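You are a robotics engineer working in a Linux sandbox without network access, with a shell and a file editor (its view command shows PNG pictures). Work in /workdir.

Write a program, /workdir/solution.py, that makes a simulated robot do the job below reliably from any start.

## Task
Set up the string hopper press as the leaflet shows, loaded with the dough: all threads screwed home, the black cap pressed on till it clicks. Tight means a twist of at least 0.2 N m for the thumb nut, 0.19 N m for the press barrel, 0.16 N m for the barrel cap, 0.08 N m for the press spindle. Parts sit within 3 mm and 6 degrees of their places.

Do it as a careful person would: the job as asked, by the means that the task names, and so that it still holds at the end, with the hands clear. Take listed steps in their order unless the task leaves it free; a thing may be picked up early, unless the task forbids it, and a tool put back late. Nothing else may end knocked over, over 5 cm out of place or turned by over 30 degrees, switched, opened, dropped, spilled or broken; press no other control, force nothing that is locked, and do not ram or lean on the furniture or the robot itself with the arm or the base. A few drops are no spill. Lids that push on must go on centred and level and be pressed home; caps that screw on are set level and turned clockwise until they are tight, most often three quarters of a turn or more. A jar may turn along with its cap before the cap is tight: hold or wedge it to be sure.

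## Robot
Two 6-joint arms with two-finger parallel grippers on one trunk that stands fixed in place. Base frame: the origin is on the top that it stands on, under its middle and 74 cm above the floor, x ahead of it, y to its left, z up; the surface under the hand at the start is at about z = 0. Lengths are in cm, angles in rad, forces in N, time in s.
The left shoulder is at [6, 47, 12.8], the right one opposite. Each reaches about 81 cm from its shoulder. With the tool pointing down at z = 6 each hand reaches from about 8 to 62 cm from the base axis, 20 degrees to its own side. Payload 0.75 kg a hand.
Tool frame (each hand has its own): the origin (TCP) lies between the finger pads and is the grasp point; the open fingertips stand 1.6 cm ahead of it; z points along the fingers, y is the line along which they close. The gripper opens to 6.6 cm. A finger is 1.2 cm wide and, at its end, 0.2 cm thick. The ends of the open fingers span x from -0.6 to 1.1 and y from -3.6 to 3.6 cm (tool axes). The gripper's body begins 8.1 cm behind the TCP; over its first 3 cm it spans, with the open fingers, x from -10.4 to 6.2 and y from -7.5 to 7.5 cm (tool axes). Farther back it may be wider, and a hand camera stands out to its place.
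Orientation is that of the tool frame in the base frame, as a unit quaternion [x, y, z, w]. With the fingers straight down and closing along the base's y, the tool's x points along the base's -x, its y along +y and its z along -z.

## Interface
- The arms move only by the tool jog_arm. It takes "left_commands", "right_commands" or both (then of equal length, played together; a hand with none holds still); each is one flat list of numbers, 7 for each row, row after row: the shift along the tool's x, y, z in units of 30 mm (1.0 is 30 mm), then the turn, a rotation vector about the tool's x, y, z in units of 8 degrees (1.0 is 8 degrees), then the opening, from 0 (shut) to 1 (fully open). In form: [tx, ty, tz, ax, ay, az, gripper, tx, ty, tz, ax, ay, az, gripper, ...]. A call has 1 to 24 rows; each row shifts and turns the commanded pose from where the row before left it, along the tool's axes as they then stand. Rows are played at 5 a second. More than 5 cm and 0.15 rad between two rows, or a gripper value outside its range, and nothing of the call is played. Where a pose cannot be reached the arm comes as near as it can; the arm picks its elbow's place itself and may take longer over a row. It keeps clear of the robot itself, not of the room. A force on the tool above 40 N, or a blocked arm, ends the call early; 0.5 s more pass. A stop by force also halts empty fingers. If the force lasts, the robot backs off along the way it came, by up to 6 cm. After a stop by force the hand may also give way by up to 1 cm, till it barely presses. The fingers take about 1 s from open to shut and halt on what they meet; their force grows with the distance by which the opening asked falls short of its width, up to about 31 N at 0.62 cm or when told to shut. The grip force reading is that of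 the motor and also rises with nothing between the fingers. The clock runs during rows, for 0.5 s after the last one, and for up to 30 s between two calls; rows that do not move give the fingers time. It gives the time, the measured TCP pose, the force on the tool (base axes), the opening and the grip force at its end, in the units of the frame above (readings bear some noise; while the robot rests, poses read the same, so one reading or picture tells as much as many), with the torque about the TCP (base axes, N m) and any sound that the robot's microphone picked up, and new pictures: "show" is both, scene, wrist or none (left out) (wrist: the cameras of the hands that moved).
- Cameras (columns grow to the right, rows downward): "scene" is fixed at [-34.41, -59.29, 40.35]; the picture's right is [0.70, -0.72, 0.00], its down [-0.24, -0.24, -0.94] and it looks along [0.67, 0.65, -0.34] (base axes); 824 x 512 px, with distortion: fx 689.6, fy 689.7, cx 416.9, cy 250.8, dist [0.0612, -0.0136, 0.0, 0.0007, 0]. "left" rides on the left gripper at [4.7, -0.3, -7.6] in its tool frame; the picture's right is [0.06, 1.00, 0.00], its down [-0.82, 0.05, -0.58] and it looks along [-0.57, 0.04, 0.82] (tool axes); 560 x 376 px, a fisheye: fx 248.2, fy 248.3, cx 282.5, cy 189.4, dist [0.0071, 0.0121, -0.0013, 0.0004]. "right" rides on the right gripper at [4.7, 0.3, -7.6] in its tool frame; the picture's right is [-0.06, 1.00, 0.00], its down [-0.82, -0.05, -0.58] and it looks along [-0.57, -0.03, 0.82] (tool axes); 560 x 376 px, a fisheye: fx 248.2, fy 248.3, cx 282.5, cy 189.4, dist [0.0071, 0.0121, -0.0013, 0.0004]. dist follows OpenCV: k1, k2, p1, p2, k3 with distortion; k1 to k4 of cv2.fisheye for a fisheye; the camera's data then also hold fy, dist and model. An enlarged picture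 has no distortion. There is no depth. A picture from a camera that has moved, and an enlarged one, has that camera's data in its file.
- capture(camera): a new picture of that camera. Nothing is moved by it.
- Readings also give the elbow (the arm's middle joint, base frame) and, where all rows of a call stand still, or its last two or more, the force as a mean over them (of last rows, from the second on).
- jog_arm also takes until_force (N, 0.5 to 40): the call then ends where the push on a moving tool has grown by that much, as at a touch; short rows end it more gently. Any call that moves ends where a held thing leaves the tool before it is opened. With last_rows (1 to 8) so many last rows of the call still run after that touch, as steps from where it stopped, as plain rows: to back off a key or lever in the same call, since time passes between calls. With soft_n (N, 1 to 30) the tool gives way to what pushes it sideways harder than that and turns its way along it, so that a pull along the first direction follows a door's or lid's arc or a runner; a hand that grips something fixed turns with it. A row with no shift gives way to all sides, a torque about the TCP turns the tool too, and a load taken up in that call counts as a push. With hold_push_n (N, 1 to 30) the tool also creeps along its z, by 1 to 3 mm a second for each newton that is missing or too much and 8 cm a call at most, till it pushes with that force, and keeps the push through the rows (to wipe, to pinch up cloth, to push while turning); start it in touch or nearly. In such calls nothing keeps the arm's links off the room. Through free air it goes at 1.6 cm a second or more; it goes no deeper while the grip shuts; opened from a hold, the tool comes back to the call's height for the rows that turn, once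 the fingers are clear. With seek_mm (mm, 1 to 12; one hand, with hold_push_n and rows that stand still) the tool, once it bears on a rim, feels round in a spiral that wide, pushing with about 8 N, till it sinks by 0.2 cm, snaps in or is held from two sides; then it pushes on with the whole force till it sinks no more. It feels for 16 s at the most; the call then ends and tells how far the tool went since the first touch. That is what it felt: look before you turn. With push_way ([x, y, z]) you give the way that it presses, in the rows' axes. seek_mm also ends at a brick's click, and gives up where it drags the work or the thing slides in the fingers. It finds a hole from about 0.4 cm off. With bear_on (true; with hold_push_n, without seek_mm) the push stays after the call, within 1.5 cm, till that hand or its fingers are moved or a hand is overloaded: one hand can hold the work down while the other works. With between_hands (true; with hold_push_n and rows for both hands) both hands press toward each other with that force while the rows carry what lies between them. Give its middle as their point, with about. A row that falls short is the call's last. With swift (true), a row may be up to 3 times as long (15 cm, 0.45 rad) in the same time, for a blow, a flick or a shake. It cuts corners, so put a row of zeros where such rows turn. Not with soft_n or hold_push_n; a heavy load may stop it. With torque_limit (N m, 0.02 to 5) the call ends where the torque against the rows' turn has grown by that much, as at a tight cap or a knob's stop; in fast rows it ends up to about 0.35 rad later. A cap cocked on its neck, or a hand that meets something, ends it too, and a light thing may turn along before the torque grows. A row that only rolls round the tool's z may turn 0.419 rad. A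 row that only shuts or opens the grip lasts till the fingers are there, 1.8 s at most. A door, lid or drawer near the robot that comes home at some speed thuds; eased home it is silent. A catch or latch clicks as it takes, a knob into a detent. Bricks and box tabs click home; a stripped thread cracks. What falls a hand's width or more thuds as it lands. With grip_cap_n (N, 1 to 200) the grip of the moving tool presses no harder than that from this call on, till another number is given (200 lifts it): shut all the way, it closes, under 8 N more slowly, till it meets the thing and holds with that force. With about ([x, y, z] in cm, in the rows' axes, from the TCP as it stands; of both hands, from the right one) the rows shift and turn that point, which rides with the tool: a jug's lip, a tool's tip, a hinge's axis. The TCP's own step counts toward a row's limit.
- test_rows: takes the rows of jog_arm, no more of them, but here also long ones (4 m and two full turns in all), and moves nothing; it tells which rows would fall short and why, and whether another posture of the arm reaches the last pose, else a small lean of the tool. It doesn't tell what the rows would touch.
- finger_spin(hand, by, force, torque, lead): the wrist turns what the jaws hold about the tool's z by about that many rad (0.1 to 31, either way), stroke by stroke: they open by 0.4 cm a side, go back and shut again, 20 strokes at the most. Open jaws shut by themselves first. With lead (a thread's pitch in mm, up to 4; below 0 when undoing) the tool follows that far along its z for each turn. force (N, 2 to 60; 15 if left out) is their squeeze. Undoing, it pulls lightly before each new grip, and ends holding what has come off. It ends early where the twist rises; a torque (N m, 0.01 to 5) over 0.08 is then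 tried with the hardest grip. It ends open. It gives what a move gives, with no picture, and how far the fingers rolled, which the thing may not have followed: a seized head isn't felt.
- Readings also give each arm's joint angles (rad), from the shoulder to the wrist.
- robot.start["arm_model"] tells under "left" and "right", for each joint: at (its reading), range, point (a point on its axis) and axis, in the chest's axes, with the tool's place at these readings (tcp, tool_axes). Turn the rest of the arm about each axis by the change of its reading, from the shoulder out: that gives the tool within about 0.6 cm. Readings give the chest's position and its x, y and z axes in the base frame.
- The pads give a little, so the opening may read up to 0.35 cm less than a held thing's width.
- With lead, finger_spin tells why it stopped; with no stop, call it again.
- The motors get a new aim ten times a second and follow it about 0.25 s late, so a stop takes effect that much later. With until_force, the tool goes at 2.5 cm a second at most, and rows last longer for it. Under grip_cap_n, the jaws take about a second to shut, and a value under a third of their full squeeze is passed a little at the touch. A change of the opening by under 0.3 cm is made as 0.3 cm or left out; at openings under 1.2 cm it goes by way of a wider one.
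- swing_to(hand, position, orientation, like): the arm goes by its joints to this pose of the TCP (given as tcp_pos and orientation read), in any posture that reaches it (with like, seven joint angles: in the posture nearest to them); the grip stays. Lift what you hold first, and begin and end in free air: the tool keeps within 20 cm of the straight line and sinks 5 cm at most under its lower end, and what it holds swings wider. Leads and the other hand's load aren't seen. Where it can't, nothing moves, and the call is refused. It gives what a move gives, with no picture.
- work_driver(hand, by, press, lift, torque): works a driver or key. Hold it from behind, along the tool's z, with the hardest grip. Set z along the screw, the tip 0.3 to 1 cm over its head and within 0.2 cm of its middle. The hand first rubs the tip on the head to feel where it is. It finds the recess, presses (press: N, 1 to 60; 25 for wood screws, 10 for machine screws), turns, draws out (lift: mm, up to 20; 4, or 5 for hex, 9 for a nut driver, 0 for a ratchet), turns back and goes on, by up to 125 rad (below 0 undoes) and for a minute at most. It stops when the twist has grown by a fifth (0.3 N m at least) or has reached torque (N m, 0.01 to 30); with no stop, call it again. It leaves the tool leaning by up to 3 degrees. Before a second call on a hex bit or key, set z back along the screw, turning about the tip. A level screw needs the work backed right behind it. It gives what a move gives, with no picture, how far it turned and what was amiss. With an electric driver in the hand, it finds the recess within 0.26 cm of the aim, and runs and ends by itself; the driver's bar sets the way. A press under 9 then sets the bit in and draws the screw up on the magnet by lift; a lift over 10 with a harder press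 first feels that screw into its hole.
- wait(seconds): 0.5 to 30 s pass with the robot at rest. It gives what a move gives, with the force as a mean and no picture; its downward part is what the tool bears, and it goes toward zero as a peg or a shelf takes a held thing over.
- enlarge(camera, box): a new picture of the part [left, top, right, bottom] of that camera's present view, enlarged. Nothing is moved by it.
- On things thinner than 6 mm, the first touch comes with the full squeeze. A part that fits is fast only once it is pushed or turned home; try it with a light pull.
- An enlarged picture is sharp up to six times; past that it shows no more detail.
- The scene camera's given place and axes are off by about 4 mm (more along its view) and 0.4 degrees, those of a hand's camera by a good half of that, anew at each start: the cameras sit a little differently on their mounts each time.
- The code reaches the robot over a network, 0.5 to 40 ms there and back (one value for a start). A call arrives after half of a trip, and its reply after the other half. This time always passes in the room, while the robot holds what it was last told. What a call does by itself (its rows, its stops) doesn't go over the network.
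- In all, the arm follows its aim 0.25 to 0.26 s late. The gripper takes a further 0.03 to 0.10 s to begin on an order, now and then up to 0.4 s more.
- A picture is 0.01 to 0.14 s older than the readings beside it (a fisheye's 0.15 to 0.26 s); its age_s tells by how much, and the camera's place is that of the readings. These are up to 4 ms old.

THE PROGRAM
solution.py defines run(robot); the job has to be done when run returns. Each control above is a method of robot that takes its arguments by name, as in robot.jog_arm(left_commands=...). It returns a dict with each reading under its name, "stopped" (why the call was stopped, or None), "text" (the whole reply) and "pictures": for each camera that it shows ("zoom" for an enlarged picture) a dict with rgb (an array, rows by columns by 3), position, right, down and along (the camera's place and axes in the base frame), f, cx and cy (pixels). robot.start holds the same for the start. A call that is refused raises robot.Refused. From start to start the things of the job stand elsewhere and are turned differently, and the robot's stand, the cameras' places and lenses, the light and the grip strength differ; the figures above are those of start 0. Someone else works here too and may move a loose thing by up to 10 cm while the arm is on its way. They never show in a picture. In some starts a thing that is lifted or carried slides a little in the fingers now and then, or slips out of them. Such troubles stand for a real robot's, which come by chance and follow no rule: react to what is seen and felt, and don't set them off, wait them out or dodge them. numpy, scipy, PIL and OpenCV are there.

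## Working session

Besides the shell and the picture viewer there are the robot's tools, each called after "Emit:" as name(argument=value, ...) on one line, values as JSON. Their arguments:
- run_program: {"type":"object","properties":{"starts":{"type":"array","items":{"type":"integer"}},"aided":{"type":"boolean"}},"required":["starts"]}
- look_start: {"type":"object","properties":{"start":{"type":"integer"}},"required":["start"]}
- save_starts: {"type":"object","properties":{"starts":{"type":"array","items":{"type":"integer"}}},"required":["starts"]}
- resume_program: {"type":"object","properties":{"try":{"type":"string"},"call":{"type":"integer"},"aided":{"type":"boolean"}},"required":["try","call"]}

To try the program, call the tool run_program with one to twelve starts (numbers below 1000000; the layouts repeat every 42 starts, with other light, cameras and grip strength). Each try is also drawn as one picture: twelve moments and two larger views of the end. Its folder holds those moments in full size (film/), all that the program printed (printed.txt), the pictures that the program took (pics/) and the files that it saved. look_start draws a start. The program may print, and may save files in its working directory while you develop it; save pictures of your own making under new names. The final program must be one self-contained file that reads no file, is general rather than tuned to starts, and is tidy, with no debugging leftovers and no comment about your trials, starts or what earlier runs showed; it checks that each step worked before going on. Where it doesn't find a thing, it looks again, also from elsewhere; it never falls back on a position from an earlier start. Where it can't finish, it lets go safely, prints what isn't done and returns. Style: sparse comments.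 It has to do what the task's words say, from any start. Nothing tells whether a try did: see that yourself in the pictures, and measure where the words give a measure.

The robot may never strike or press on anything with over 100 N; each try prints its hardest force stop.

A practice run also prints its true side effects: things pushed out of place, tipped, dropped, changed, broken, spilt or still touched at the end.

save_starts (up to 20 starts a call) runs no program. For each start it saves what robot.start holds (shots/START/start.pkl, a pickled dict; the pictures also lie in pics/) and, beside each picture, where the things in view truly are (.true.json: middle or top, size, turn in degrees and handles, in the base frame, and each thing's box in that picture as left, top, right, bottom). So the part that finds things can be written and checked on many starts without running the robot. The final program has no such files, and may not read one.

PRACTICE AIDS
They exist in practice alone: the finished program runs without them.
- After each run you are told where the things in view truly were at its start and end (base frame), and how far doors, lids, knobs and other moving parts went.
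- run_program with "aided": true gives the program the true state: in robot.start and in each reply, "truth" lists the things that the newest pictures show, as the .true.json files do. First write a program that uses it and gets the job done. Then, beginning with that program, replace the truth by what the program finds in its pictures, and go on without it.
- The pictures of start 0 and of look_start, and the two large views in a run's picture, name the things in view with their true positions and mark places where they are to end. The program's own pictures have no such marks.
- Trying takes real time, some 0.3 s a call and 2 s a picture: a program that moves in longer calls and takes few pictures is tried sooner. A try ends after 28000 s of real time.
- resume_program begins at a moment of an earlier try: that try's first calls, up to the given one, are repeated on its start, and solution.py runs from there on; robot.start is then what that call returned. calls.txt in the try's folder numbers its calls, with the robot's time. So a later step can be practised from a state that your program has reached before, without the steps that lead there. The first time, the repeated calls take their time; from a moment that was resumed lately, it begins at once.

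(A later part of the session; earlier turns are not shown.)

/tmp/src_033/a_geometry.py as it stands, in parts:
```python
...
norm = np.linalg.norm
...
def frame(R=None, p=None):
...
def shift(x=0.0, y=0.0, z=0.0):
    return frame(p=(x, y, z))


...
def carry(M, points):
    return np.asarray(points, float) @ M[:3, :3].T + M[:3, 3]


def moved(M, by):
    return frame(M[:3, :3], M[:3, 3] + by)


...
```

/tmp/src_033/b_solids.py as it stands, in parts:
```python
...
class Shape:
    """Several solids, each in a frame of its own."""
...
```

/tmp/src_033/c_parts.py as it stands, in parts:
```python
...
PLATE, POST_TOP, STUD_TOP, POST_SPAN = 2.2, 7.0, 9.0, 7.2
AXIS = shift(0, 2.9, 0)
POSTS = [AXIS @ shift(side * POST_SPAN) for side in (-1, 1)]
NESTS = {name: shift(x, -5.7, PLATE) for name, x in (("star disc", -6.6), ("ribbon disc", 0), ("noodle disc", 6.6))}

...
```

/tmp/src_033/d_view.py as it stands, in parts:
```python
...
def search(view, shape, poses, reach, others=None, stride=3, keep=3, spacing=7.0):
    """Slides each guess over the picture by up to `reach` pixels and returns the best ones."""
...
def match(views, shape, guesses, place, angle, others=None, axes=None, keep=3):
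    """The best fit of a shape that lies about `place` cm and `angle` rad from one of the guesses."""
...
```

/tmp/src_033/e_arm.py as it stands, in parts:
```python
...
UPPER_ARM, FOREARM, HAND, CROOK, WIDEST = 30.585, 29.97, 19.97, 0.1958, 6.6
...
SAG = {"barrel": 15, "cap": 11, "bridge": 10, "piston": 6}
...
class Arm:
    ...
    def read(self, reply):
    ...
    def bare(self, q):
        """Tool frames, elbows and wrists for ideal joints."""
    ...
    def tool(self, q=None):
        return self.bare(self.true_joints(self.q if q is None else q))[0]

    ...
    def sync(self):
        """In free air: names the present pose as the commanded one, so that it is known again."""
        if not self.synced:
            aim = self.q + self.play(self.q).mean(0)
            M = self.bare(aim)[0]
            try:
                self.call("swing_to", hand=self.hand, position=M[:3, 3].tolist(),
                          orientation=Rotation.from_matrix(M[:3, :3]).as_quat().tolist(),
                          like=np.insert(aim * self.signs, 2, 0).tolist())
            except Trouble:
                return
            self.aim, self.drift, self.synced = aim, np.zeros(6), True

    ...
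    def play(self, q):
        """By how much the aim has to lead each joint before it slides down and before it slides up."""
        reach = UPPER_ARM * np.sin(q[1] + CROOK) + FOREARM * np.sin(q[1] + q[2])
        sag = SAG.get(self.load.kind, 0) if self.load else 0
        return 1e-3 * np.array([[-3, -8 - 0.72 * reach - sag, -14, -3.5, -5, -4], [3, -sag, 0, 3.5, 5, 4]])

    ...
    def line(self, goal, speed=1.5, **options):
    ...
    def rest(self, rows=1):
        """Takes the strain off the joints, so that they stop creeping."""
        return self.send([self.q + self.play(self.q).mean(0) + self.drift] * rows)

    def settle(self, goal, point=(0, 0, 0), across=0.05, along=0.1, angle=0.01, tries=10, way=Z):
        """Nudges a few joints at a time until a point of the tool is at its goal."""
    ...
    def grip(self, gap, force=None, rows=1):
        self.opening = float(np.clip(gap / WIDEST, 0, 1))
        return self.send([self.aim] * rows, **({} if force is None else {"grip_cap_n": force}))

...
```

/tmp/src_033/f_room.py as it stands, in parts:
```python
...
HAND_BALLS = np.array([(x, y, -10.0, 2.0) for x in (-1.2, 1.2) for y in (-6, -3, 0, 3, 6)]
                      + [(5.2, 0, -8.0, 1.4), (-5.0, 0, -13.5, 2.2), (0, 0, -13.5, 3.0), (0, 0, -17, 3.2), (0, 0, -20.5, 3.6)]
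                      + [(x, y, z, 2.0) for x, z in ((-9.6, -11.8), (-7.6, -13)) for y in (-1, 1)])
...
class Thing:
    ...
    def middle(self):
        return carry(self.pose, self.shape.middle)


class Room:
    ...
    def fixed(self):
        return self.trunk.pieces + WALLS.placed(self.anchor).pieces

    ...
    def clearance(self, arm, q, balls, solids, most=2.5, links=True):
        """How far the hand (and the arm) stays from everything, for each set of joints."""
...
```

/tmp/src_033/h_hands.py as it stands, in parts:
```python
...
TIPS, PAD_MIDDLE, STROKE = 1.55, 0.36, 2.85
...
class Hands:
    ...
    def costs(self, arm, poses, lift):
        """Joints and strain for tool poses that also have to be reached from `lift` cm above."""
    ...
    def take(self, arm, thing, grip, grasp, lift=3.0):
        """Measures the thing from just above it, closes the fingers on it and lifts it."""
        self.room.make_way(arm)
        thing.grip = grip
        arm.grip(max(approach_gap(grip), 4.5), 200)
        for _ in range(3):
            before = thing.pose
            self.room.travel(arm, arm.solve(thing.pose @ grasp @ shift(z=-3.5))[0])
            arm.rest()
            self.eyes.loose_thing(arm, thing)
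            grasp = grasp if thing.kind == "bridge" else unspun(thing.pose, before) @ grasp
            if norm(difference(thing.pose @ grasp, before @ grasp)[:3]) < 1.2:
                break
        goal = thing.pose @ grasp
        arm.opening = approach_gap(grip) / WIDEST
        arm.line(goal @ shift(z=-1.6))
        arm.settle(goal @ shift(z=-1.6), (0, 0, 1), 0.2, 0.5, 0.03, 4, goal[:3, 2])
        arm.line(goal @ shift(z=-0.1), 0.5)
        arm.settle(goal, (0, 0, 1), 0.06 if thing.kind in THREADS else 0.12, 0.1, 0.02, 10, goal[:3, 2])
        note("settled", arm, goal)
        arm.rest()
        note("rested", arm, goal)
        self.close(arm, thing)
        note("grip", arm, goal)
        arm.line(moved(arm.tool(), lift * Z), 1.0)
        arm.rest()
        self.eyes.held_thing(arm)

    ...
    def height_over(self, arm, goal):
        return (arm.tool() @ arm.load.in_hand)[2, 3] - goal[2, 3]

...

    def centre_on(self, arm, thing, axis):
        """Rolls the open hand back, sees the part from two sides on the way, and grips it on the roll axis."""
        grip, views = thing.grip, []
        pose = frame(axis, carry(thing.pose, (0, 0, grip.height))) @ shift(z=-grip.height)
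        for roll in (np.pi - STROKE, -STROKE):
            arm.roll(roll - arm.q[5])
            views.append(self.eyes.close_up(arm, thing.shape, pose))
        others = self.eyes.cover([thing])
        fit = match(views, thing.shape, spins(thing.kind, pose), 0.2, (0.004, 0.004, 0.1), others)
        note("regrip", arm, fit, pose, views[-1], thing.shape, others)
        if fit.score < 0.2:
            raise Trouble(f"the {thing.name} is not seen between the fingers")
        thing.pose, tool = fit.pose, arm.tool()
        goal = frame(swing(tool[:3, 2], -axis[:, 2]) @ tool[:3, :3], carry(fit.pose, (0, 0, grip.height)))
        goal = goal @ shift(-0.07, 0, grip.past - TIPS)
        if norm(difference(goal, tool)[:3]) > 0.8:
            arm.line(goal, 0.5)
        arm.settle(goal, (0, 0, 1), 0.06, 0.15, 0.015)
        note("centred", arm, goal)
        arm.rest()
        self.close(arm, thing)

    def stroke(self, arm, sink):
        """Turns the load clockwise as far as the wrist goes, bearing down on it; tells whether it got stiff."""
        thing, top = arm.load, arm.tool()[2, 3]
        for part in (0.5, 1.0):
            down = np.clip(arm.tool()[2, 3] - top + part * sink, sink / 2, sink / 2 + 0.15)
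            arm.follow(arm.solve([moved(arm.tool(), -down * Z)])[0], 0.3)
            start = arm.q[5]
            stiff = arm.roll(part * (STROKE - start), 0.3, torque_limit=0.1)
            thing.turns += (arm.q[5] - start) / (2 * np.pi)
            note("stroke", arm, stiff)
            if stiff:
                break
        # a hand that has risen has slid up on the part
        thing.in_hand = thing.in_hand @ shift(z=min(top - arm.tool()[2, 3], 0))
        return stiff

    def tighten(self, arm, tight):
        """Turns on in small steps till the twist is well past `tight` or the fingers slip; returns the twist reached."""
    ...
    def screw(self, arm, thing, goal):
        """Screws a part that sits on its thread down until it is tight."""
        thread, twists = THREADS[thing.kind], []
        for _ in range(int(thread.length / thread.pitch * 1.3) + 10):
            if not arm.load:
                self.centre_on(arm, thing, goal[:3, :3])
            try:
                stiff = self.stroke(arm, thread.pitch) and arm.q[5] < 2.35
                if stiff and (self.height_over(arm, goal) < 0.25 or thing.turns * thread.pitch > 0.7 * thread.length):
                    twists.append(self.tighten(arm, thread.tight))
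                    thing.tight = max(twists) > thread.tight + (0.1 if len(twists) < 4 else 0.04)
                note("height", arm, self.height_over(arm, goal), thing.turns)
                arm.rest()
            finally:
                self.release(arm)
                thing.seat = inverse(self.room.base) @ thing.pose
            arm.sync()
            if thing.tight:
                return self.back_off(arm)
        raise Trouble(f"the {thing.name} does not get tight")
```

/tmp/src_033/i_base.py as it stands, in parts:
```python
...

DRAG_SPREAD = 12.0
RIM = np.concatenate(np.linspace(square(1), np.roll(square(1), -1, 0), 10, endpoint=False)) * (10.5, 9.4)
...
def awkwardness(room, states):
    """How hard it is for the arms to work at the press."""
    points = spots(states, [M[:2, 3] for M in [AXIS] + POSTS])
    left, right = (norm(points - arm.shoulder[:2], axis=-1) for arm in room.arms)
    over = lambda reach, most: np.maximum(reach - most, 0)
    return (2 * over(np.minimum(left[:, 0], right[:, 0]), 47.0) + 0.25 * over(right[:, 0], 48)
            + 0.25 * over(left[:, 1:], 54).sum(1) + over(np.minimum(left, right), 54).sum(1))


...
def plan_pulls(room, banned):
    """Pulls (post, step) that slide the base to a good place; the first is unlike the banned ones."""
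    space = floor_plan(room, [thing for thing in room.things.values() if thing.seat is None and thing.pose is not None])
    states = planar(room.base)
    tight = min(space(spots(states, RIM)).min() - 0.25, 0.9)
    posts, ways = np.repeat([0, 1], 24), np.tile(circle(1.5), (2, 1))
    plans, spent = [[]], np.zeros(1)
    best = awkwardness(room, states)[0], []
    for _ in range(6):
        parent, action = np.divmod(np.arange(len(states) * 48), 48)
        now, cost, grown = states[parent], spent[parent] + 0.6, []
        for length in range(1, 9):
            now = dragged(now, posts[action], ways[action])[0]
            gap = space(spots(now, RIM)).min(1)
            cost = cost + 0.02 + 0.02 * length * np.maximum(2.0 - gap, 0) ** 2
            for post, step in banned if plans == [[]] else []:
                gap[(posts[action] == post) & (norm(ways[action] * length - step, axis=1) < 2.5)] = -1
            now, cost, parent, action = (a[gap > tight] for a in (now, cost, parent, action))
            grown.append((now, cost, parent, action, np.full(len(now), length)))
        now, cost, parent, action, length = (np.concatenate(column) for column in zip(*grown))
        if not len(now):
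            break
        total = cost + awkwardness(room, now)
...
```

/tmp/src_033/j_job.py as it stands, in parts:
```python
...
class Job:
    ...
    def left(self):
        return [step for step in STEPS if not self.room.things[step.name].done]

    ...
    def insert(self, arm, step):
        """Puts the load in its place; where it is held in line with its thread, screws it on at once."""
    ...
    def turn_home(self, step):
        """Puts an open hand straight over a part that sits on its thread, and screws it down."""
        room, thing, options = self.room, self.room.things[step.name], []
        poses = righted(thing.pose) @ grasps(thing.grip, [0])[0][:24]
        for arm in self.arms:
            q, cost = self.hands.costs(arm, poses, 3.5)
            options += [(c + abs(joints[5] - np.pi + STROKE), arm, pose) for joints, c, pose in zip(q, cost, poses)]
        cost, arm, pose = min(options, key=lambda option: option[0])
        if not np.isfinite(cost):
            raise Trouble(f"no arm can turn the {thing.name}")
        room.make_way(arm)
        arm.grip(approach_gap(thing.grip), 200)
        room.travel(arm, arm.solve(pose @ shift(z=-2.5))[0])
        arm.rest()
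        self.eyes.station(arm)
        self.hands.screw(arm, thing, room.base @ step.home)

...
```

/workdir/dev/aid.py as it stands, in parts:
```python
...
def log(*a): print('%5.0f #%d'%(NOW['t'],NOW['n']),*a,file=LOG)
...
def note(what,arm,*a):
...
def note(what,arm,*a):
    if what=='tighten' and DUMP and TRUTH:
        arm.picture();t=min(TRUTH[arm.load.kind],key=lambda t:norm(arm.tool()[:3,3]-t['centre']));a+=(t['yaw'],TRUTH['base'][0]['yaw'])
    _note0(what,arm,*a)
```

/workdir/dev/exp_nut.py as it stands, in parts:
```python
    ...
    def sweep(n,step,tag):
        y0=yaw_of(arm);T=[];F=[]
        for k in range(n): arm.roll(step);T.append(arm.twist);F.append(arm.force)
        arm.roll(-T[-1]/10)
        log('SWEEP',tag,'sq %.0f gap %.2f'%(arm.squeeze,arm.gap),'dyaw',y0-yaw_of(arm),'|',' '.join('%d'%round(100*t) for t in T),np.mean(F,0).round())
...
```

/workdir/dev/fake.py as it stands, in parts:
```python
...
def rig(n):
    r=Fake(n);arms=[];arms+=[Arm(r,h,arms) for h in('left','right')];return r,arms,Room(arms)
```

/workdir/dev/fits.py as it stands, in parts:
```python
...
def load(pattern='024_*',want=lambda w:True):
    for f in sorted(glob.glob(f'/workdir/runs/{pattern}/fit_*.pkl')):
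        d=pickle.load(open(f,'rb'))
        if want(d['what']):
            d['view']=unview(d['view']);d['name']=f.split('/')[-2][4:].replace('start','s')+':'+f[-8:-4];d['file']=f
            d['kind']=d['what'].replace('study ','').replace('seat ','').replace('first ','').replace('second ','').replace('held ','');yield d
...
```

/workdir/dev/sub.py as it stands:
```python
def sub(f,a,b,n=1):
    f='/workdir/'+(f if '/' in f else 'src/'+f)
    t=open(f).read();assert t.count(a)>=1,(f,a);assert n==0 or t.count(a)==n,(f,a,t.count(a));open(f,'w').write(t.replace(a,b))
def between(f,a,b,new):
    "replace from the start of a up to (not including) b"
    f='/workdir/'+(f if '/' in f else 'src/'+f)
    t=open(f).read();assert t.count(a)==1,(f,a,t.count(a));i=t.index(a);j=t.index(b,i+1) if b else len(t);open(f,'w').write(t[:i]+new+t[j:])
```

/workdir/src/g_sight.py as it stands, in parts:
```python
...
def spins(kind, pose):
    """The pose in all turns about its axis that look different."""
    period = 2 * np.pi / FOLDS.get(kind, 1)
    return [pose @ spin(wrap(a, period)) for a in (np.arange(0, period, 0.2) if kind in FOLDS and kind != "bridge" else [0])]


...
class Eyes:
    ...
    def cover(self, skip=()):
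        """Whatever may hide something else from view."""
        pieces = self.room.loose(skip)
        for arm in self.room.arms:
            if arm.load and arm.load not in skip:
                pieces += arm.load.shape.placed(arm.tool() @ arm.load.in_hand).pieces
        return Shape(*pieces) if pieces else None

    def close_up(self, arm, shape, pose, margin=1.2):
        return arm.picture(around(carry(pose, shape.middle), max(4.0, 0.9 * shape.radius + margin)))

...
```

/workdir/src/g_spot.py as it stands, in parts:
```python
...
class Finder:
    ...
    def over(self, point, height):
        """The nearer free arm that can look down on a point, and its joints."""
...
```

```bash
cd /workdir && grep WATCH runs/035_start53/log.txt | head -40 | cut -c1-220
```

```text
  216 #154 WATCH grip [('s base', [37.6, 6.8, 4.5], -175.0), ('barrel', [47.2, -15.0, 3.6], 37.0), ('pindle', [24.7, -25.6, 2.2], 82.0)]
  220 #155 WATCH follow [('s base', [37.6, 6.8, 4.5], -175.0), ('barrel', [47.2, -15.0, 3.6], 37.0), ('pindle', [24.7, -25.6, 2.2], 82.0)]
  221 #156 WATCH rest [('s base', [37.6, 6.8, 4.5], -175.0), ('barrel', [47.2, -15.0, 3.6], 37.0), ('pindle', [24.7, -25.6, 2.2], 82.0)]
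  222 #158 WATCH follow [('s base', [37.6, 6.8, 4.5], -175.0), ('barrel', [47.2, -15.0, 3.6], 37.0), ('pindle', [24.7, -25.6, 2.2], 82.0)]
  225 #159 WATCH follow [('s base', [37.6, 6.8, 4.5], -175.0), ('barrel', [47.2, -15.0, 3.6], 37.0), ('pindle', [24.7, -25.6, 2.2], 82.0)]
  226 #160 WATCH grip [('s base', [37.6, 6.8, 4.5], -175.0), ('barrel', [47.2, -15.0, 3.6], 37.0), ('pindle', [24.7, -25.6, 2.2], 82.0)]
  231 #161 WATCH follow [('s base', [25.1, 3.1, 4.5], -176.0), ('barrel', [47.2, -15.0, 3.6], 37.0), ('pindle', [24.7, -25.6, 2.2], 82.0)]
  232 #162 WATCH rest [('s base', [25.1, 3.1, 4.5], -176.0), ('barrel', [47.2, -15.0, 3.6], 37.0), ('pindle', [24.7, -25.6, 2.2], 82.0)]
  233 #163 WATCH grip [('s base', [25.1, 3.1, 4.5], -176.0), ('barrel', [47.2, -15.0, 3.6], 37.0), ('pindle', [24.7, -25.6, 2.2], 82.0)]
  235 #164 WATCH follow [('s base', [25.1, 3.1, 4.5], -176.0), ('barrel', [47.2, -15.0, 3.6], 37.0), ('pindle', [24.7, -25.6, 2.2], 82.0)]
  236 #165 WATCH grip [('s base', [25.1, 3.1, 4.5], -176.0), ('barrel', [47.2, -15.0, 3.6], 37.0), ('pindle', [24.7, -25.6, 2.2], 82.0)]
  238 #166 WATCH follow [('s base', [25.1, 3.1, 4.5], -176.0), ('barrel', [47.2, -15.0, 3.6], 37.0), ('pindle', [24.7, -25.6, 2.2], 82.0)]
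  239 #167 WATCH rest [('s base', [25.1, 3.1, 4.5], -176.0), ('barrel', [47.2, -15.0, 3.6], 37.0), ('pindle', [24.7, -25.6, 2.2], 82.0)]
  244 #169 WATCH follow [('s base', [25.1, 3.1, 4.5], -176.0), ('barrel', [47.2, -15.0, 3.6], 37.0), ('pindle', [24.7, -25.6, 2.2], 82.0)]
  245 #170 WATCH grip [('s base', [25.1, 3.1, 4.5], -176.0), ('barrel', [47.2, -15.0, 3.6], 37.0), ('pindle', [24.7, -25.6, 2.2], 82.0)]
  249 #171 WATCH follow [('s base', [25.1, 3.1, 4.5], -176.0), ('barrel', [47.2, -15.0, 3.6], 37.0), ('pindle', [24.7, -25.6, 2.2], 82.0)]
  250 #172 WATCH rest [('s base', [25.1, 3.1, 4.5], -176.0), ('barrel', [47.2, -15.0, 3.6], 37.0), ('pindle', [24.7, -25.6, 2.2], 82.0)]
  251 #174 WATCH follow [('s base', [25.1, 3.1, 4.5], -176.0), ('barrel', [47.2, -15.0, 3.6], 37.0), ('pindle', [24.7, -25.6, 2.2], 82.0)]
  253 #175 WATCH follow [('s base', [25.1, 3.1, 4.5], -176.0), ('barrel', [47.2, -15.0, 3.6], 37.0), ('pindle', [24.7, -25.6, 2.2], 82.0)]
  255 #176 WATCH grip [('s base', [25.1, 3.1, 4.5], -176.0), ('barrel', [47.2, -15.0, 3.6], 37.0), ('pindle', [24.7, -25.6, 2.2], 82.0)]
  258 #177 WATCH follow [('s base', [16.8, 3.5, 4.5], -177.0), ('barrel', [53.7, -21.2, 3.0], 164.0), ('pindle', [23.9, -25.4, 2.2], 152.0)]
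  259 #178 WATCH rest [('s base', [16.8, 3.5, 4.5], -177.0), ('barrel', [70.7, -29.3, 2.7], 169.0), ('pindle', [23.9, -25.4, 2.2], 152.0)]
  260 #179 WATCH grip [('s base', [16.8, 3.5, 4.5], -177.0), ('barrel', [72.3, -29.7, 2.7], 175.0), ('pindle', [23.9, -25.4, 2.2], 152.0)]
  263 #180 WATCH follow [('s base', [16.8, 3.5, 4.5], -177.0), ('barrel', [72.3, -29.7, 2.7], 175.0), ('pindle', [23.9, -25.4, 2.2], 152.0)]
  264 #181 WATCH grip [('s base', [16.8, 3.5, 4.5], -177.0), ('barrel', [72.3, -29.7, 2.7], 175.0), ('pindle', [23.9, -25.4, 2.2], 152.0)]
  266 #182 WATCH follow [('s base', [16.8, 3.5, 4.5], -177.0), ('barrel', [72.3, -29.7, 2.7], 175.0), ('pindle', [23.9, -25.4, 2.2], 152.0)]
  267 #183 WATCH rest [('s base', [16.8, 3.5, 4.5], -177.0), ('barrel', [72.3, -29.7, 2.7], 175.0), ('pindle', [23.9, -25.4, 2.2], 152.0)]
  271 #185 WATCH follow [('s base', [16.8, 3.5, 4.5], -177.0), ('barrel', [72.3, -29.7, 2.7], 175.0), ('pindle', [23.9, -25.4, 2.2], 152.0)]
  272 #186 WATCH grip [('s base', [16.8, 3.5, 4.5], -177.0), ('barrel', [72.3, -29.7, 2.7], 175.0), ('pindle', [23.9, -25.4, 2.2], 152.0)]
  276 #187 WATCH follow [('s base', [16.8, 3.5, 4.5], -177.0), ('barrel', [72.3, -29.7, 2.7], 175.0), ('pindle', [23.9, -25.4, 2.2], 152.0)]
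  277 #188 WATCH rest [('s base', [16.8, 3.5, 4.5], -177.0), ('barrel', [72.3, -29.7, 2.7], 175.0), ('pindle', [23.9, -25.4, 2.2], 152.0)]
  282 #190 WATCH follow [('s base', [16.8, 3.5, 4.5], -177.0), ('barrel', [72.3, -29.7, 2.7], 175.0), ('pindle', [23.9, -25.4, 2.2], 152.0)]
  283 #191 WATCH follow [('s base', [16.8, 3.5, 4.5], -177.0), ('barrel', [72.3, -29.7, 2.7], 175.0), ('pindle', [23.9, -25.4, 2.2], 152.0)]
  284 #192 WATCH rest [('s base', [16.8, 3.5, 4.5], -177.0), ('barrel', [72.3, -29.7, 2.7], 175.0), ('pindle', [23.9, -25.4, 2.2], 152.0)]
  290 #194 WATCH follow [('s base', [16.8, 3.5, 4.5], -177.0), ('barrel', [72.3, -29.7, 2.7], 175.0), ('pindle', [23.9, -25.4, 2.2], 152.0)]
  292 #195 WATCH follow [('s base', [16.8, 3.5, 4.5], -177.0), ('barrel', [72.3, -29.7, 2.7], 175.0), ('pindle', [23.9, -25.4, 2.2], 152.0)]
  293 #196 WATCH grip [('s base', [16.8, 3.5, 4.5], -177.0), ('barrel', [72.3, -29.7, 2.7], 175.0), ('pindle', [23.9, -25.4, 2.2], 152.0)]
  298 #197 WATCH follow [('s base', [16.8, 3.5, 4.5], -177.0), ('barrel', [72.3, -29.7, 2.7], 175.0), ('pindle', [23.9, -25.4, 2.2], 152.0)]
  298 #198 WATCH rest [('s base', [16.8, 3.5, 4.5], -177.0), ('barrel', [72.3, -29.7, 2.7], 175.0), ('pindle', [23.9, -25.4, 2.2], 152.0)]
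  300 #200 WATCH follow [('s base', [16.8, 3.5, 4.5], -177.0), ('barrel', [72.3, -29.7, 2.7], 175.0), ('pindle', [23.9, -25.4, 2.2], 152.0)]
```

```bash
cd /workdir && cat > /tmp/a.py <<'E'
import pickle,numpy as np,glob,re,os
np.set_printoptions(precision=2,suppress=True,linewidth=200)
for d in sorted(glob.glob('runs/033_*')+glob.glob('runs/031_*')):
    f=d+'/state_star_disc.pkl'
    if not os.path.exists(f): continue
    B=pickle.load(open(f,'rb'))['base'];E={'l':[],'r':[]};on=False
    for l in open(d+'/log.txt'):
        on|='=====' in l
        m=re.search(r'station ([lr]).*ERR \[(.*?)\]',l)
        if m and on: E[m[1]].append([float(x) for x in m[2].split()])
    print(d[5:],'yaw %.0f'%np.degrees(np.arctan2(B[1,0],B[0,0])),[(h,np.median(e,0),'in base',np.median(e,0)@B[:3,:3]) for h,e in E.items() if e])
E
python /tmp/a.py; grep -n "BASE\b\|PLATE_SOLID" src/*.py | cut -c1-170
```

```text
031_start13 yaw -178 [('l', array([0.07, 0.58, 0.03]), 'in base', array([-0.09, -0.58,  0.03])), ('r', array([0.13, 0.72, 0.04]), 'in base', array([-0.16, -0.71,  0.04]))]
031_start2 yaw -82 [('l', array([-0.53,  0.42, -0.11]), 'in base', array([-0.49, -0.47, -0.11])), ('r', array([-0.55,  0.37,  0.02]), 'in base', array([-0.44, -0.49,  0.02]))]
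031_start3 yaw 10 [('l', array([ 0.2 , -0.29, -0.04]), 'in base', array([ 0.14, -0.32, -0.04])), ('r', array([ 0.18, -0.21,  0.18]), 'in base', array([ 0.15, -0.23,  0.18]))]
031_start8 yaw -92 [('l', array([-0.67,  0.01, -0.12]), 'in base', array([ 0.01, -0.67, -0.12])), ('r', array([-0.6 , -0.04, -0.06]), 'in base', array([ 0.06, -0.6 , -0.06]))]
033_start48 yaw -73 [('l', array([-0.68,  0.02, -0.04]), 'in base', array([-0.21, -0.65, -0.04])), ('r', array([-0.83, -0.06,  0.  ]), 'in base', array([-0.18, -0.81,  0.  ]))]
033_start49 yaw -179 [('l', array([-0.06,  0.65,  0.01]), 'in base', array([ 0.04, -0.65,  0.02])), ('r', array([-0.05,  0.64, -0.04]), 'in base', array([ 0.03, -0.64, -0.03]))]
033_start51 yaw 6 [('l', array([-0.48, -0.79,  0.03]), 'in base', array([-0.56, -0.73,  0.03])), ('r', array([-0.53, -0.73, -0.12]), 'in base', array([-0.61, -0.67, -0.13]))]
033_start52 yaw -122 [('l', array([0.11, 0.69, 0.1 ]), 'in base', array([-0.64, -0.27,  0.1 ])), ('r', array([ 0.11,  0.73, -0.01]), 'in base', array([-0.68, -0.29, -0.01]))]
033_start53 yaw -176 [('l', array([0.04, 0.63, 0.17]), 'in base', array([-0.09, -0.62,  0.17])), ('r', array([ 0.04,  0.58, -0.02]), 'in base', array([-0.08, -0.58, -0.02]))]
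033_start54 yaw -80 [('l', array([-0.74, -0.09, -0.12]), 'in base', array([-0.04, -0.74, -0.12])), ('r', array([-0.59, -0.14,  0.23]), 'in base', array([ 0.03, -0.61,  0.23]))]
033_start56 yaw -55 [('l', array([-0.68, -0.25, -0.03]), 'in base', array([-0.18, -0.7 , -0.03])), ('r', array([-0.6 , -0.33,  0.08]), 'in base', array([-0.07, -0.68,  0.08]))]
src/c_parts.py:19:BASE = Shape(*FITTINGS, colour="brass")
src/c_parts.py:20:PLATE_SOLID = Shape(Block((-10.5, -9.4, 0), (10.5, 9.4, PLATE)))
src/f_room.py:95:        return seated, Shape(*BASE.pieces, *[piece for thing in seated for piece in thing.shape.placed(thing.seat).pieces])
src/f_room.py:101:            pieces += (BASE + PLATE_SOLID).placed(self.base).pieces
src/g_sight.py:115:        fit = self.closely(view, thing.shape.placed(thing.seat) if thing else BASE, mouth, self.cover([thing or "base"]),
src/g_spot.py:50:    wood[PLATE_SOLID.distance(carry(inverse(room.base), flat)) < 0] = 2
src/g_spot.py:264:        known = Shape(*room.fixed(), *[piece for piece in room.loose() if piece[0] is not PLATE_SOLID.pieces[0][0]],
src/j_job.py:56:            fit = match([view], BASE, [room.base], rough, 0.04 * rough)
src/j_job.py:57:            fit = refine([view], BASE, fit.pose, belief(fit.pose, 3, 0.15), 2)
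```

```bash
cd /workdir && cat > /tmp/a.py <<'E'
import pickle,numpy as np
np.set_printoptions(precision=2,suppress=True,linewidth=200)
C=pickle.load(open('runs/033_start54/calls.pkl','rb'))
for c in C:
    if 1335<=c[0]<=1366: print(c[0],c[1],c[2],c[3],c[4],c[5])
E
python /tmp/a.py; grep -n "#13[3-9][0-9] " runs/033_start54/log.txt | cut -c1-190; grep -v "^ *[0-9]* #[0-9]* \(study\|found\)" runs/033_start46/log.txt | head -8 | cut -c1-250
```

```text
1335 left grip [-0.22 -0.07  1.47  0.03  1.68 -0.18] [-0.22 -0.06  1.48  0.03  1.68 -0.17] [-0.52  0.04 -0.8 ]
1336 left follow [-0.22 -0.07  1.47  0.03  1.68 -0.18] [-0.9   0.89  1.12 -1.32  0.57  1.48] [-7.  10.2  2.4]
1337 left rest [-0.9   0.89  1.1  -1.33  0.57  1.48] [-0.9   0.89  1.12 -1.32  0.57  1.48] [-0.6  0.7 -1.2]
1339 left follow [-0.9   0.87  1.11 -1.32  0.57  1.48] [-0.92  0.95  1.04 -1.3   0.56  1.43] [-8.2 11.9  2.9]
1340 left settle [-0.92  0.95  1.02 -1.31  0.55  1.44] [-0.92  0.95  1.03 -1.3   0.56  1.43] [-3.5  4.6 -0.4]
1341 left settle [-0.92  0.93  1.01 -1.3   0.56  1.43] [-0.92  0.95  1.01 -1.3   0.56  1.42] [-4.5  5.4 -0.7]
1342 left settle [-0.92  0.93  1.   -1.31  0.56  1.43] [-0.92  0.95  1.03 -1.31  0.56  1.45] [ 6.8 -8.  -0.8]
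1343 left settle [-0.92  0.93  1.02 -1.3   0.56  1.43] [-0.92  0.95  1.03 -1.31  0.56  1.44] [ 5.4 -7.  -4.3]
1344 left follow [-0.92  0.91  1.02 -1.31  0.56  1.44] [-0.93  1.01  0.95 -1.26  0.55  1.38] [-8.6 12.6  4.1]
1345 left settle [-0.93  1.01  0.92 -1.26  0.55  1.37] [-0.93  1.01  0.95 -1.27  0.55  1.39] [-0.8  0.8 -1.4]
1346 left settle [-0.93  0.99  0.92 -1.27  0.55  1.37] [-0.93  1.01  0.93 -1.26  0.55  1.37] [-3.6  4.9 -0.4]
1347 left settle [-0.93  0.98  0.91 -1.26  0.55  1.37] [-0.93  1.01  0.93 -1.25  0.55  1.37] [ 1.2 -2.9 -1.9]
1348 left rest [-0.93  0.98  0.92 -1.25  0.56  1.36] [-0.93  1.01  0.93 -1.26  0.56  1.39] [ 7.1 -9.3 -2.3]
1349 left grip [-0.93  0.98  0.92 -1.25  0.55  1.37] [-0.93  1.01  0.93 -1.25  0.56  1.38] [ 2.41 -3.33 -0.39]
1350 left follow [-0.93  0.98  0.92 -1.25  0.55  1.37] [-0.93  0.99  0.93 -1.16  0.58  1.28] [  6.   -8.3 -13.8]
1351 left rest [-0.93  0.9   0.91 -1.17  0.58  1.27] [-0.93  0.99  0.94 -1.17  0.58  1.3 ] [  8.7 -10.3  -5.2]
1354 left follow [-0.93  0.95  0.92 -1.16  0.58  1.28] [-0.94  0.96  0.94 -1.    0.88  0.71] [-4.7  6.   1. ]
1355 left follow [-0.94  0.96  0.94 -1.    0.88  0.71] [-0.94  0.88  0.9  -0.94  0.92  0.62] [ 12.4 -16.8  -4.2]
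1356 left rest [-0.94  0.84  0.89 -0.95  0.93  0.61] [-0.94  0.87  0.9  -0.94  0.92  0.62] [  9.4 -13.6  -4.3]
1366 left travel [-0.94  0.84  0.9  -0.94  0.92  0.62] [-0.94  0.87  0.91 -0.93  0.91  0.62] [ 3.7 -4.4 -3.8]
432: 1292 #1333 study barrel r 0.58 n958 [-0.02 -0.32 -0.05] [ 0.2  0.1 -0.4] ERR [0.12 0.16 0.02] tilt 93/94
433: 1305 #1338 barrel l 0.59 n379 [ 0.18  0.24 -0.09] [-0.4 -0.   0.2] ERR [ 0.28  0.4  -0.1 ] tilt 93/94
434: 1315 #1347 settled l off [-0.05  0.01  0.04] [ 0.2 -0.4 -0.2] gap 6.16 sq 0.1 F [ 1. -3. -2.]
435: 1316 #1348 rested l off [-0.08 -0.03  0.11] [-0.2 -0.5 -0.4] gap 6.16 sq 0.1 F [ 7. -9. -2.]
436: 1318 #1349 grip l off [-0.09  0.03 -0.01] [ 0.2 -0.4 -0.4] gap 4.71 sq 29.9 F [ 2. -3. -0.]
437: 1320 #1352 held barrel l 0.52 n303 [-0.16 -0.02  0.03] [-0.  -0.6  0.1] 
438: 1320 #1352 held barrel l 0.52 n303 [-0.16 -0.02  0.03] [ 0.  -0.6  0.1] 
439: 1322 #1354   !! stopped in row 6 (left hand): the arm was blocked; the commanded pose is now the measured  []
440: 1322 #1354 TROUBLE the left arm was stopped: stopped in row 6 (left hand): the arm was blocked; the commanded pose is now the mea 
441: 1326 #1357 held barrel l 0.07 n426 [0.2  0.01 0.14] [0.2 0.5 2.1] 
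442: 1326 #1357 held barrel l 0.39 n629 [-0.2  -0.   -0.05] [  0.  -20.2   0.2] 
443: 1332 #1369 station l 0.12 n88 [-0.17 -0.16 -0.15] [-0.3 -0.1  0.5] ERR [-0.85 -0.31  0.04] tilt 0/0 dyaw 2
444: 1332 #1369 TROUBLE the base is not where it was 
445: 1342 #1375 down l off [ 0.16 -0.06  0.15] [-0.4 -0.6  0.2] gap 4.67 sq 28.1 F [ 4. -3. 10.]
446: 1352 #1383 base l 0.47 n755 [11.86 12.04 -0.1 ] [-0.2  0.2 42.7] ERR [-0.8 -0.1 -0.1] tilt 0/0 dyaw 1
447: 1362 #1386 base l 0.48 n788 [11.91 12.19 -0.07] [ 1.4 -0.5 43.1] ERR [-0.76 -0.07 -0.08] tilt 1/0 dyaw 2
448: 1372 #1389 base l 0.50 n791 [11.9  12.08 -0.14] [ 0.1 -0.8 42.7] ERR [-0.82 -0.1  -0.14] tilt 1/0 dyaw 1
449: 1388 #1397 study barrel l 0.60 n1061 [-0.06 -0.02 -0.11] [ 0.4  0.6 -0. ] ERR [-0.47  0.06  0.01] tilt 0/0
    6 #2   !! stopped in row 19 (left hand): the arm was blocked; the commanded pose is now the measured []
    6 #2 TROUBLE the left arm was stopped: stopped in row 19 (left hand): the arm was blocked; the commanded pose is now the me 
    7 #3 TROUBLE no free way for the arm 
    7 #3 TROUBLE no free way for the arm 
    7 #3 Traceback (most recent call last):
  File "solution.py", line 2779, in run
    job.persist(job.get_bearings, 3)
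    ~~~~~~~~~~~^^^^^^^^^^^^^^^^^^^^^
```

```bash
cd /workdir && cat > /tmp/a.py <<'E'
import sys;sys.path.insert(0,'/workdir/dev')
from fake import *
import re
np.set_printoptions(precision=1,suppress=True,linewidth=200)
r,arms,room=rig(3);A={a.hand:a for a in arms};rows={}
for d in sorted(glob.glob('runs/033_*')+glob.glob('runs/031_*')):
    if not os.path.exists(d+'/calls.pkl'): continue
    C=pickle.load(open(d+'/calls.pkl','rb'));steps=[(int(m[1]),m[2]) for m in re.finditer(r'#(\d+) ===== (.*)',open(d+'/log.txt').read())]
    for h in A:
        c=[x for x in C if x[1]==h]
        for p,x,nx in zip(c,c[1:],c[2:]):
            if x[2]!='follow' or x[4][1]-p[4][1]>-0.012: continue
            st=([s for n,s in steps if n<=x[0]] or ['-'])[-1]
            kind={'barrel':4.8,'cap':2.57,'bridge':5.58,'piston':1.38}
            k=st if st in kind and abs(x[7]-kind[st])<0.3 else 'none' if x[7]>6.5 else None
            if k is None or abs(nx[3]-x[4]).max()>0.15: continue
            q=x[4];reach=UPPER_ARM*np.sin(q[1]+CROOK)+FOREARM*np.sin(q[1]+q[2]);far=norm((A[h].bare(q)[0][:3,3]-A[h].shoulder)[:2])
            rows.setdefault(k,[]).append((reach,far,1e3*(nx[3][1]-q[1])+8+0.72*reach,1e3*(nx[3][2]-q[2])))
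for k,v in rows.items():
    v=np.array(v);print(k,len(v))
    for lo in range(20,70,7):
        w=v[(v[:,1]>=lo)&(v[:,1]<lo+7)]
        if len(w): print('   far',lo,len(w),np.percentile(w[:,2],[10,50,90]))
E
python /tmp/a.py
```

```text
none 506
   far 20 43 [-3.4  4.7 10.1]
   far 27 69 [-0.9  4.2 11.6]
   far 34 277 [-5.5  2.1 10.4]
   far 41 50 [-3.1  2.8 10. ]
   far 48 40 [-5.7  1.6  6.4]
   far 55 13 [-7.1  0.1  5. ]
bridge 11
   far 34 6 [-12.3 -11.3  -7.6]
   far 41 5 [-16.4 -11.9  -6. ]
barrel 30
   far 27 2 [-7.  -5.2 -3.3]
   far 41 8 [-13.2  -5.1   1.4]
   far 48 14 [-14.1  -0.2  27. ]
   far 55 3 [-4.4 -3.1 -2.3]
   far 62 2 [15.7 30.3 44.9]
   far 69 1 [-48.7 -48.7 -48.7]
piston 24
   far 20 3 [-4.  -3.9 -0.8]
   far 27 1 [2.8 2.8 2.8]
   far 34 3 [-5.4 -0.4  1.6]
   far 41 5 [-13.9  -6.5   1.9]
   far 48 11 [-21.1  -6.9   1.9]
   far 55 1 [-9. -9. -9.]
cap 22
   far 20 1 [-5.3 -5.3 -5.3]
   far 27 2 [-8.4 -7.2 -5.9]
   far 41 11 [-9.  -4.6  0.2]
   far 48 5 [-18.1   0.1  18.1]
   far 55 3 [-27.6 -22.1   1.6]
```

```bash
cd /workdir && cat dev/sub.py; cat dev/drypatch.py | head -70; cat > /tmp/e.py <<'E'
import sys;sys.path.insert(0,'dev')
from sub import *
sub('c_parts.py','AXIS = shift(0, 2.9, 0)','AXIS = shift(0, 2.25, 0)')
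sub('c_parts.py','shift(x, -5.7, PLATE)','shift(x, -6.35, PLATE)')
sub('e_arm.py','''        sag = SAG.get(self.load.kind, 0) if self.load else 0
''','''        sag = SAG.get(self.load.kind, 0) * norm((self.bare(q)[0][:3, 3] - self.shoulder)[:2]) / 48 if self.load else 0
''')
sub('e_arm.py','''        """In free air: names the present pose as the commanded one, so that it is known again."""
        if not self.synced:
            aim = self.q + self.play(self.q).mean(0)
''','''        """In free air: names the present pose as the commanded one, so that it is known again; bends a straight elbow."""
        if not self.synced or self.q[2] < 0.33:
            aim = self.q + self.play(self.q).mean(0)
            aim += (aim[2] < 0.35) * (0.6 - aim[2]) * np.array([0, -0.55, 1, 0, -0.45, 0])
''')
sub('i_base.py','''    return (2 * over(np.minimum(left[:, 0], right[:, 0]), 47.0) + 0.25 * over(right[:, 0], 48)
            + 0.25 * over(left[:, 1:], 54).sum(1) + over(np.minimum(left, right), 54).sum(1))''',
'''    return (2 * over(np.minimum(left[:, 0], right[:, 0]), 47.0) + 0.25 * over(right[:, 0], 48)
            + 0.25 * over(left[:, 1:], 54).sum(1) + over(np.minimum(left, right), 54).sum(1)
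            + over(SWEEP_ROOM, norm(points - POLE_AT_HAND_HEIGHT, axis=-1)).sum(1))''')
sub('i_base.py','DRAG_SPREAD = 12.0','DRAG_SPREAD, SWEEP_ROOM, POLE_AT_HAND_HEIGHT = 12.0, 16.0, (-3.2, 0)')
sub('i_base.py','- 0.25, 0.9)','- 0.25, 1.2)')
sub('i_base.py','np.maximum(2.0 - gap, 0)','np.maximum(2.6 - gap, 0)')
sub('h_hands.py','''        arm.line(moved(arm.tool(), lift * Z), 1.0)
        arm.rest()
''','''        lifted = moved(arm.tool(), lift * Z)
        arm.line(lifted, 1.0)
        arm.settle(lifted, across=1.0, along=0.5, angle=0.1, tries=3)
        arm.rest()
''')
between('h_hands.py','    def centre_on(','        others = self.eyes.cover([thing])','''    def sweep(self, arm):
        """The rolls of the wrist between which the hand stays clear of the robot and the furniture."""
        rolls = np.linspace(-STROKE, STROKE, 39)
        q = np.c_[np.tile(arm.q[:5], (len(rolls), 1)), rolls]
        barred = rolls[self.room.clearance(arm, q, HAND_BALLS, Shape(*self.room.fixed()), links=False) < 0]
        return max(barred[barred < arm.q[5]] + 0.15, default=-STROKE), min(barred[barred > arm.q[5]] - 0.15, default=STROKE)

    def centre_on(self, arm, thing, axis, places):
        """Rolls the open hand back, sees the part from two sides on the way, and grips it on the roll axis."""
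        grip, views, (first, last) = thing.grip, [], self.sweep(arm)
        poses = [frame(axis, carry(place, (0, 0, grip.height))) @ shift(z=-grip.height) for place in places]
        for roll in (min(first + np.pi, last), first):
            arm.roll(roll - arm.q[5])
            views.append(self.eyes.close_up(arm, thing.shape, poses[0]))
''')
E
python /tmp/e.py; grep -n "def centre_on" -A 24 src/h_hands.py
```

```text
def sub(f,a,b,n=1):
    f='/workdir/'+(f if '/' in f else 'src/'+f)
    t=open(f).read();assert t.count(a)>=1,(f,a);assert n==0 or t.count(a)==n,(f,a,t.count(a));open(f,'w').write(t.replace(a,b))
def between(f,a,b,new):
    "replace from the start of a up to (not including) b"
    f='/workdir/'+(f if '/' in f else 'src/'+f)
    t=open(f).read();assert t.count(a)==1,(f,a,t.count(a));i=t.index(a);j=t.index(b,i+1) if b else len(t);open(f,'w').write(t[:i]+new+t[j:])
DUMP=False
def match(views,shape,guesses,*a,**k): return Fit(guesses[0],.9,200,np.eye(6)*100)
def refine(views,shape,pose,*a,**k): return Fit(pose,.9,200,np.eye(6)*100)
_note=note
def note(what,arm,*a):
    if what in('TROUBLE','relay'): _note(what,arm,*a)
Arm.sight_fingers=lambda s:True
Sightings.add=lambda s,v,f,anew=False:setattr(s,'last',f.pose)
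Sightings.solve=lambda s:s.last
def true_pose(t):
    k=KINDS[t['name']];R=turn(Z*t['yaw']*DEG)
    if k=='base': return frame(R,[*t['centre'][:2],0])
    c=np.array(t['centre'],float)
    if t['tilt']>45: return frame(R@turn(X*t['tilt']*DEG),c-R@turn(X*t['tilt']*DEG)@SHAPES[k].middle)
    return frame(R,c-R@SHAPES[k].middle)
def _fb(s,near,yaws): s.room.set_base(true_pose(TRUTH['base'][0]));return []
Finder.find_base=_fb
def find_boards(views): return shift(*np.round((np.array(TRUTH['bridge'][0]['centre'][:2])-(46,37.5))/5)*5)
def _survey(s):
    for t in s.room.things.values():
        L=TRUTH.get(t.kind)
        if L: t.pose=true_pose(L[-1 if 'second' in t.name else 0]) if len(L)>('second' in t.name) else None
        if t.pose is None: t.pose=s.room.anchor@shift(30+5*('second' in t.name),30,.9);log('invented',t.name)
    for p in carry(s.room.anchor,np.c_[s.STATIONS,np.zeros(len(s.STATIONS))])[:4]:
        arm,q=s.over(p,26)
        n=len(list(s.rolled(arm,q,np.array([2.1,0,-2.1])*np.sign(arm.q[5])))) if arm else 0
        if n<3: log('station',p,'rolls',n)
Finder.survey=_survey
def tinted(fit,*a): return fit
def polish(views,shape,fit,*a): return fit
CAP=1e9
def proposals(room,views,*a):
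    if len(views)<2: log('study views',len(views))
    return []
def _look(s,t,last):
    if t.pose is not None: yield False
Finder.leads=_look
_g=Arm.grip
def _grip(s,gap,force=None,rows=1):
    if gap==0:
        p=s.tool()[:3,3];t=min([t for t in NOW['job'].room.things.values() if t.pose is not None],key=lambda t:norm(carry(t.pose,(0,0,t.grip.height))-p)-4.4*(t.kind=='saucer' and t.seat is None));gap=t.grip.width if force!=200 else 1.6
    return _g(s,gap,force,rows)
Arm.grip=_grip
def _stroke(s,arm,sink):
    arm.roll(1-arm.q[5]);arm.line(moved(arm.tool(),-THREADS[arm.load.kind].length*Z));arm.load.turns+=20;return True
Hands.stroke=_stroke
Hands.tighten=lambda s,arm,t:1
Hands.press=lambda s,arm:None
264:    def centre_on(self, arm, thing, axis, places):
265-        """Rolls the open hand back, sees the part from two sides on the way, and grips it on the roll axis."""
266-        grip, views, (first, last) = thing.grip, [], self.sweep(arm)
267-        poses = [frame(axis, carry(place, (0, 0, grip.height))) @ shift(z=-grip.height) for place in places]
268-        for roll in (min(first + np.pi, last), first):
269-            arm.roll(roll - arm.q[5])
270-            views.append(self.eyes.close_up(arm, thing.shape, poses[0]))
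271-        others = self.eyes.cover([thing])
272-        fit = match(views, thing.shape, spins(thing.kind, pose), 0.2, (0.004, 0.004, 0.1), others)
273-        note("regrip", arm, fit, pose, views[-1], thing.shape, others)
274-        if fit.score < 0.2:
275-            raise Trouble(f"the {thing.name} is not seen between the fingers")
276-        thing.pose, tool = fit.pose, arm.tool()
277-        goal = frame(swing(tool[:3, 2], -axis[:, 2]) @ tool[:3, :3], carry(fit.pose, (0, 0, grip.height)))
278-        goal = goal @ shift(-0.07, 0, grip.past - TIPS)
279-        if norm(difference(goal, tool)[:3]) > 0.8:
280-            arm.line(goal, 0.5)
281-        arm.settle(goal, (0, 0, 1), 0.06, 0.15, 0.015)
282-        note("centred", arm, goal)
283-        arm.rest()
284-        self.close(arm, thing)
285-
286-    def stroke(self, arm, sink):
287-        """Turns the load clockwise as far as the wrist goes, bearing down on it; tells whether it got stiff."""
288-        thing, top = arm.load, arm.tool()[2, 3]
```

```bash
cd /workdir && cat > /tmp/e.py <<'E'
import sys;sys.path.insert(0,'dev')
from sub import *
between('h_hands.py','    def centre_on(','        if fit.score < 0.2:','''    def centre_on(self, arm, thing, axis):
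        """Rolls the open hand back, sees the part from two sides on the way, and grips it on the roll axis."""
        grip, views, (first, last) = thing.grip, [], self.sweep(arm)
        pose = frame(axis, carry(thing.pose, (0, 0, grip.height))) @ shift(z=-grip.height)
        for roll in (min(first + np.pi, last), first):
            arm.roll(roll - arm.q[5])
            views.append(self.eyes.close_up(arm, thing.shape, pose))
        # fingers that have slipped round the part have also walked off it
        others, walk = self.eyes.cover([thing]), (thing.last - thing.middle()) * (1, 1, 0)
        guesses = spins(thing.kind, pose) + spins(thing.kind, moved(pose, walk)) * int(0.25 < norm(walk) < 1.8)
        fit = match(views, thing.shape, guesses, 0.2, (0.004, 0.004, 0.1), others)
        note("regrip", arm, fit, pose, views[-1], thing.shape, others)
''')
sub('h_hands.py','''        thing, top = arm.load, arm.tool()[2, 3]
''','''        thing, top, last = arm.load, arm.tool()[2, 3], self.sweep(arm)[1]
''')
sub('h_hands.py','part * (STROKE - start)','part * (last - start)')
sub('h_hands.py','''        return stiff

''','''        return stiff and arm.q[5] < last - 0.5

''')
sub('h_hands.py','''                stiff = self.stroke(arm, thread.pitch) and arm.q[5] < 2.35
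                if stiff and (self.height_over(arm, goal) < 0.25 or thing.turns * thread.pitch > 0.7 * thread.length):
''','''                before, stiff = thing.turns, self.stroke(arm, thread.pitch)
                home = thing.turns - before < 0.1 and self.height_over(arm, goal) < 0.3
                if stiff and (home or thing.turns * thread.pitch > 0.85 * thread.length):
''')
sub('j_job.py','''            q, cost = self.hands.costs(arm, poses, 3.5)
            options +=''','''            q, cost = self.hands.costs(arm, poses, 3.5)
            cost += 9 * (room.clearance(arm, q, HAND_BALLS, Shape(*room.fixed()), links=False) < 1.5)
            options +=''')
E
python /tmp/e.py; time bash dev/all.sh; python dev/dry.py 46; cat /tmp/w/log46.txt | grep -c TROUBLE; cat /tmp/d1.txt /tmp/d2.txt | cut -c1-60 | head -20
```

```text
1: second nut tests 249|relay l [38.  0.  0.] [0. 0. 1.] second nut (1.2, 1.2, 2.75, 0.85, 31,
4: second nut tests 1053|relay l [36.  0.  0.] [0. 0. 1.] second nut (1.2, 1.2, 2.75, 0.85, 31,|black cap tests 1123|relay r [ 44.  -20.    0.9] [0. 0. 1.] black cap (0.8, 0.8, 2.0, 0.45,
6: second nut tests 1498|relay l [34.  2.  0.] [0. 0. 1.] second nut (1.2, 1.2, 2.75, 0.85, 31,
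8: second nut tests 1785|relay l [38. 16.  0.] [0. 0. 1.] second nut (1.2, 1.2, 2.75, 0.85, 31,
9: barrel tests 1887|relay r [ 37.87 -38.31   2.93] [ 0.5  -0.86 -0.06] barrel (7.5, 4.6, 4|spindle tests 1903|relay r [44.   -6.08  0.62] [0.   0.99 0.17] spindle (5.07, 5.07, 2.76
10: second nut tests 185|relay l [38.  0.  0.] [0. 0. 1.] second nut (1.2, 1.2, 2.75, 0.85, 31,
12: black cap tests 433|relay r [ 19.19 -14.     1.9 ] [1. 0. 0.] black cap (0.8, 0.8, 2.0, 0.|relay r [10. -8.  0.] [0. 0. 1.] black cap (0.8, 0.8, 2.0, 0.45, 31, 1
14: second nut tests 1117|relay l [42.  24.   0.9] [0. 0. 1.] second nut (1.2, 1.2, 2.75, 0.85, 
15: spindle tests 1248|relay r [ 40. -40.   0.] [0. 0. 1.] black cap (0.8, 0.8, 2.0, 0.45, 31|relay r [ 30.04 -33.54   1.52] [-0.49  0.85  0.17] spindle (5.07, 5.07|black cap tests 1249|relay r [ 40. -40.   0.] [0. 0. 1.] black cap (0.8, 0.8, 2.0, 0.45, 31
18: spindle tests 2031|relay r [ 36.   -37.92   0.62] [-0.   -0.99  0.17] spindle (3.2, 3.2, 
19: first nut tests 2081|relay l [26.  34.   0.9] [0. 0. 1.] first nut (1.2, 1.2, 2.75, 0.85, 3
start 46 sim 1136 calls 1221 pics 195 cpu 12.7
0
start 0 sim 1006 calls 843 pics 186 cpu 8.8
start 1 sim 1062 calls 1022 pics 188 cpu 11.6
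start 2 sim 1082 calls 1080 pics 190 cpu 10.5
start 3 sim 984 calls 933 pics 178 cpu 9.2
start 4 sim 1139 calls 1219 pics 195 cpu 14.6
start 5 sim 1096 calls 1054 pics 187 cpu 10.6
start 6 sim 1110 calls 1004 pics 190 cpu 11.8
start 7 sim 1012 calls 809 pics 186 cpu 10.8
start 8 sim 1092 calls 1041 pics 193 cpu 12.7
start 9 sim 1165 calls 988 pics 200 cpu 14.9
start 10 sim 1051 calls 1021 pics 188 cpu 10.7
start 11 sim 1004 calls 903 pics 183 cpu 8.5
start 12 sim 1165 calls 1349 pics 198 cpu 18.4
start 13 sim 987 calls 983 pics 178 cpu 8.9
start 14 sim 1087 calls 904 pics 193 cpu 12.4
start 15 sim 1174 calls 979 pics 205 cpu 22.0
start 16 sim 1042 calls 1058 pics 185 cpu 10.2
start 17 sim 1012 calls 1068 pics 176 cpu 10.5
start 18 sim 1147 calls 1026 pics 195 cpu 13.7
start 19 sim 1061 calls 968 pics 188 cpu 11.1
real	2m7.278s
user	3m56.564s
sys	0m2.677s
```

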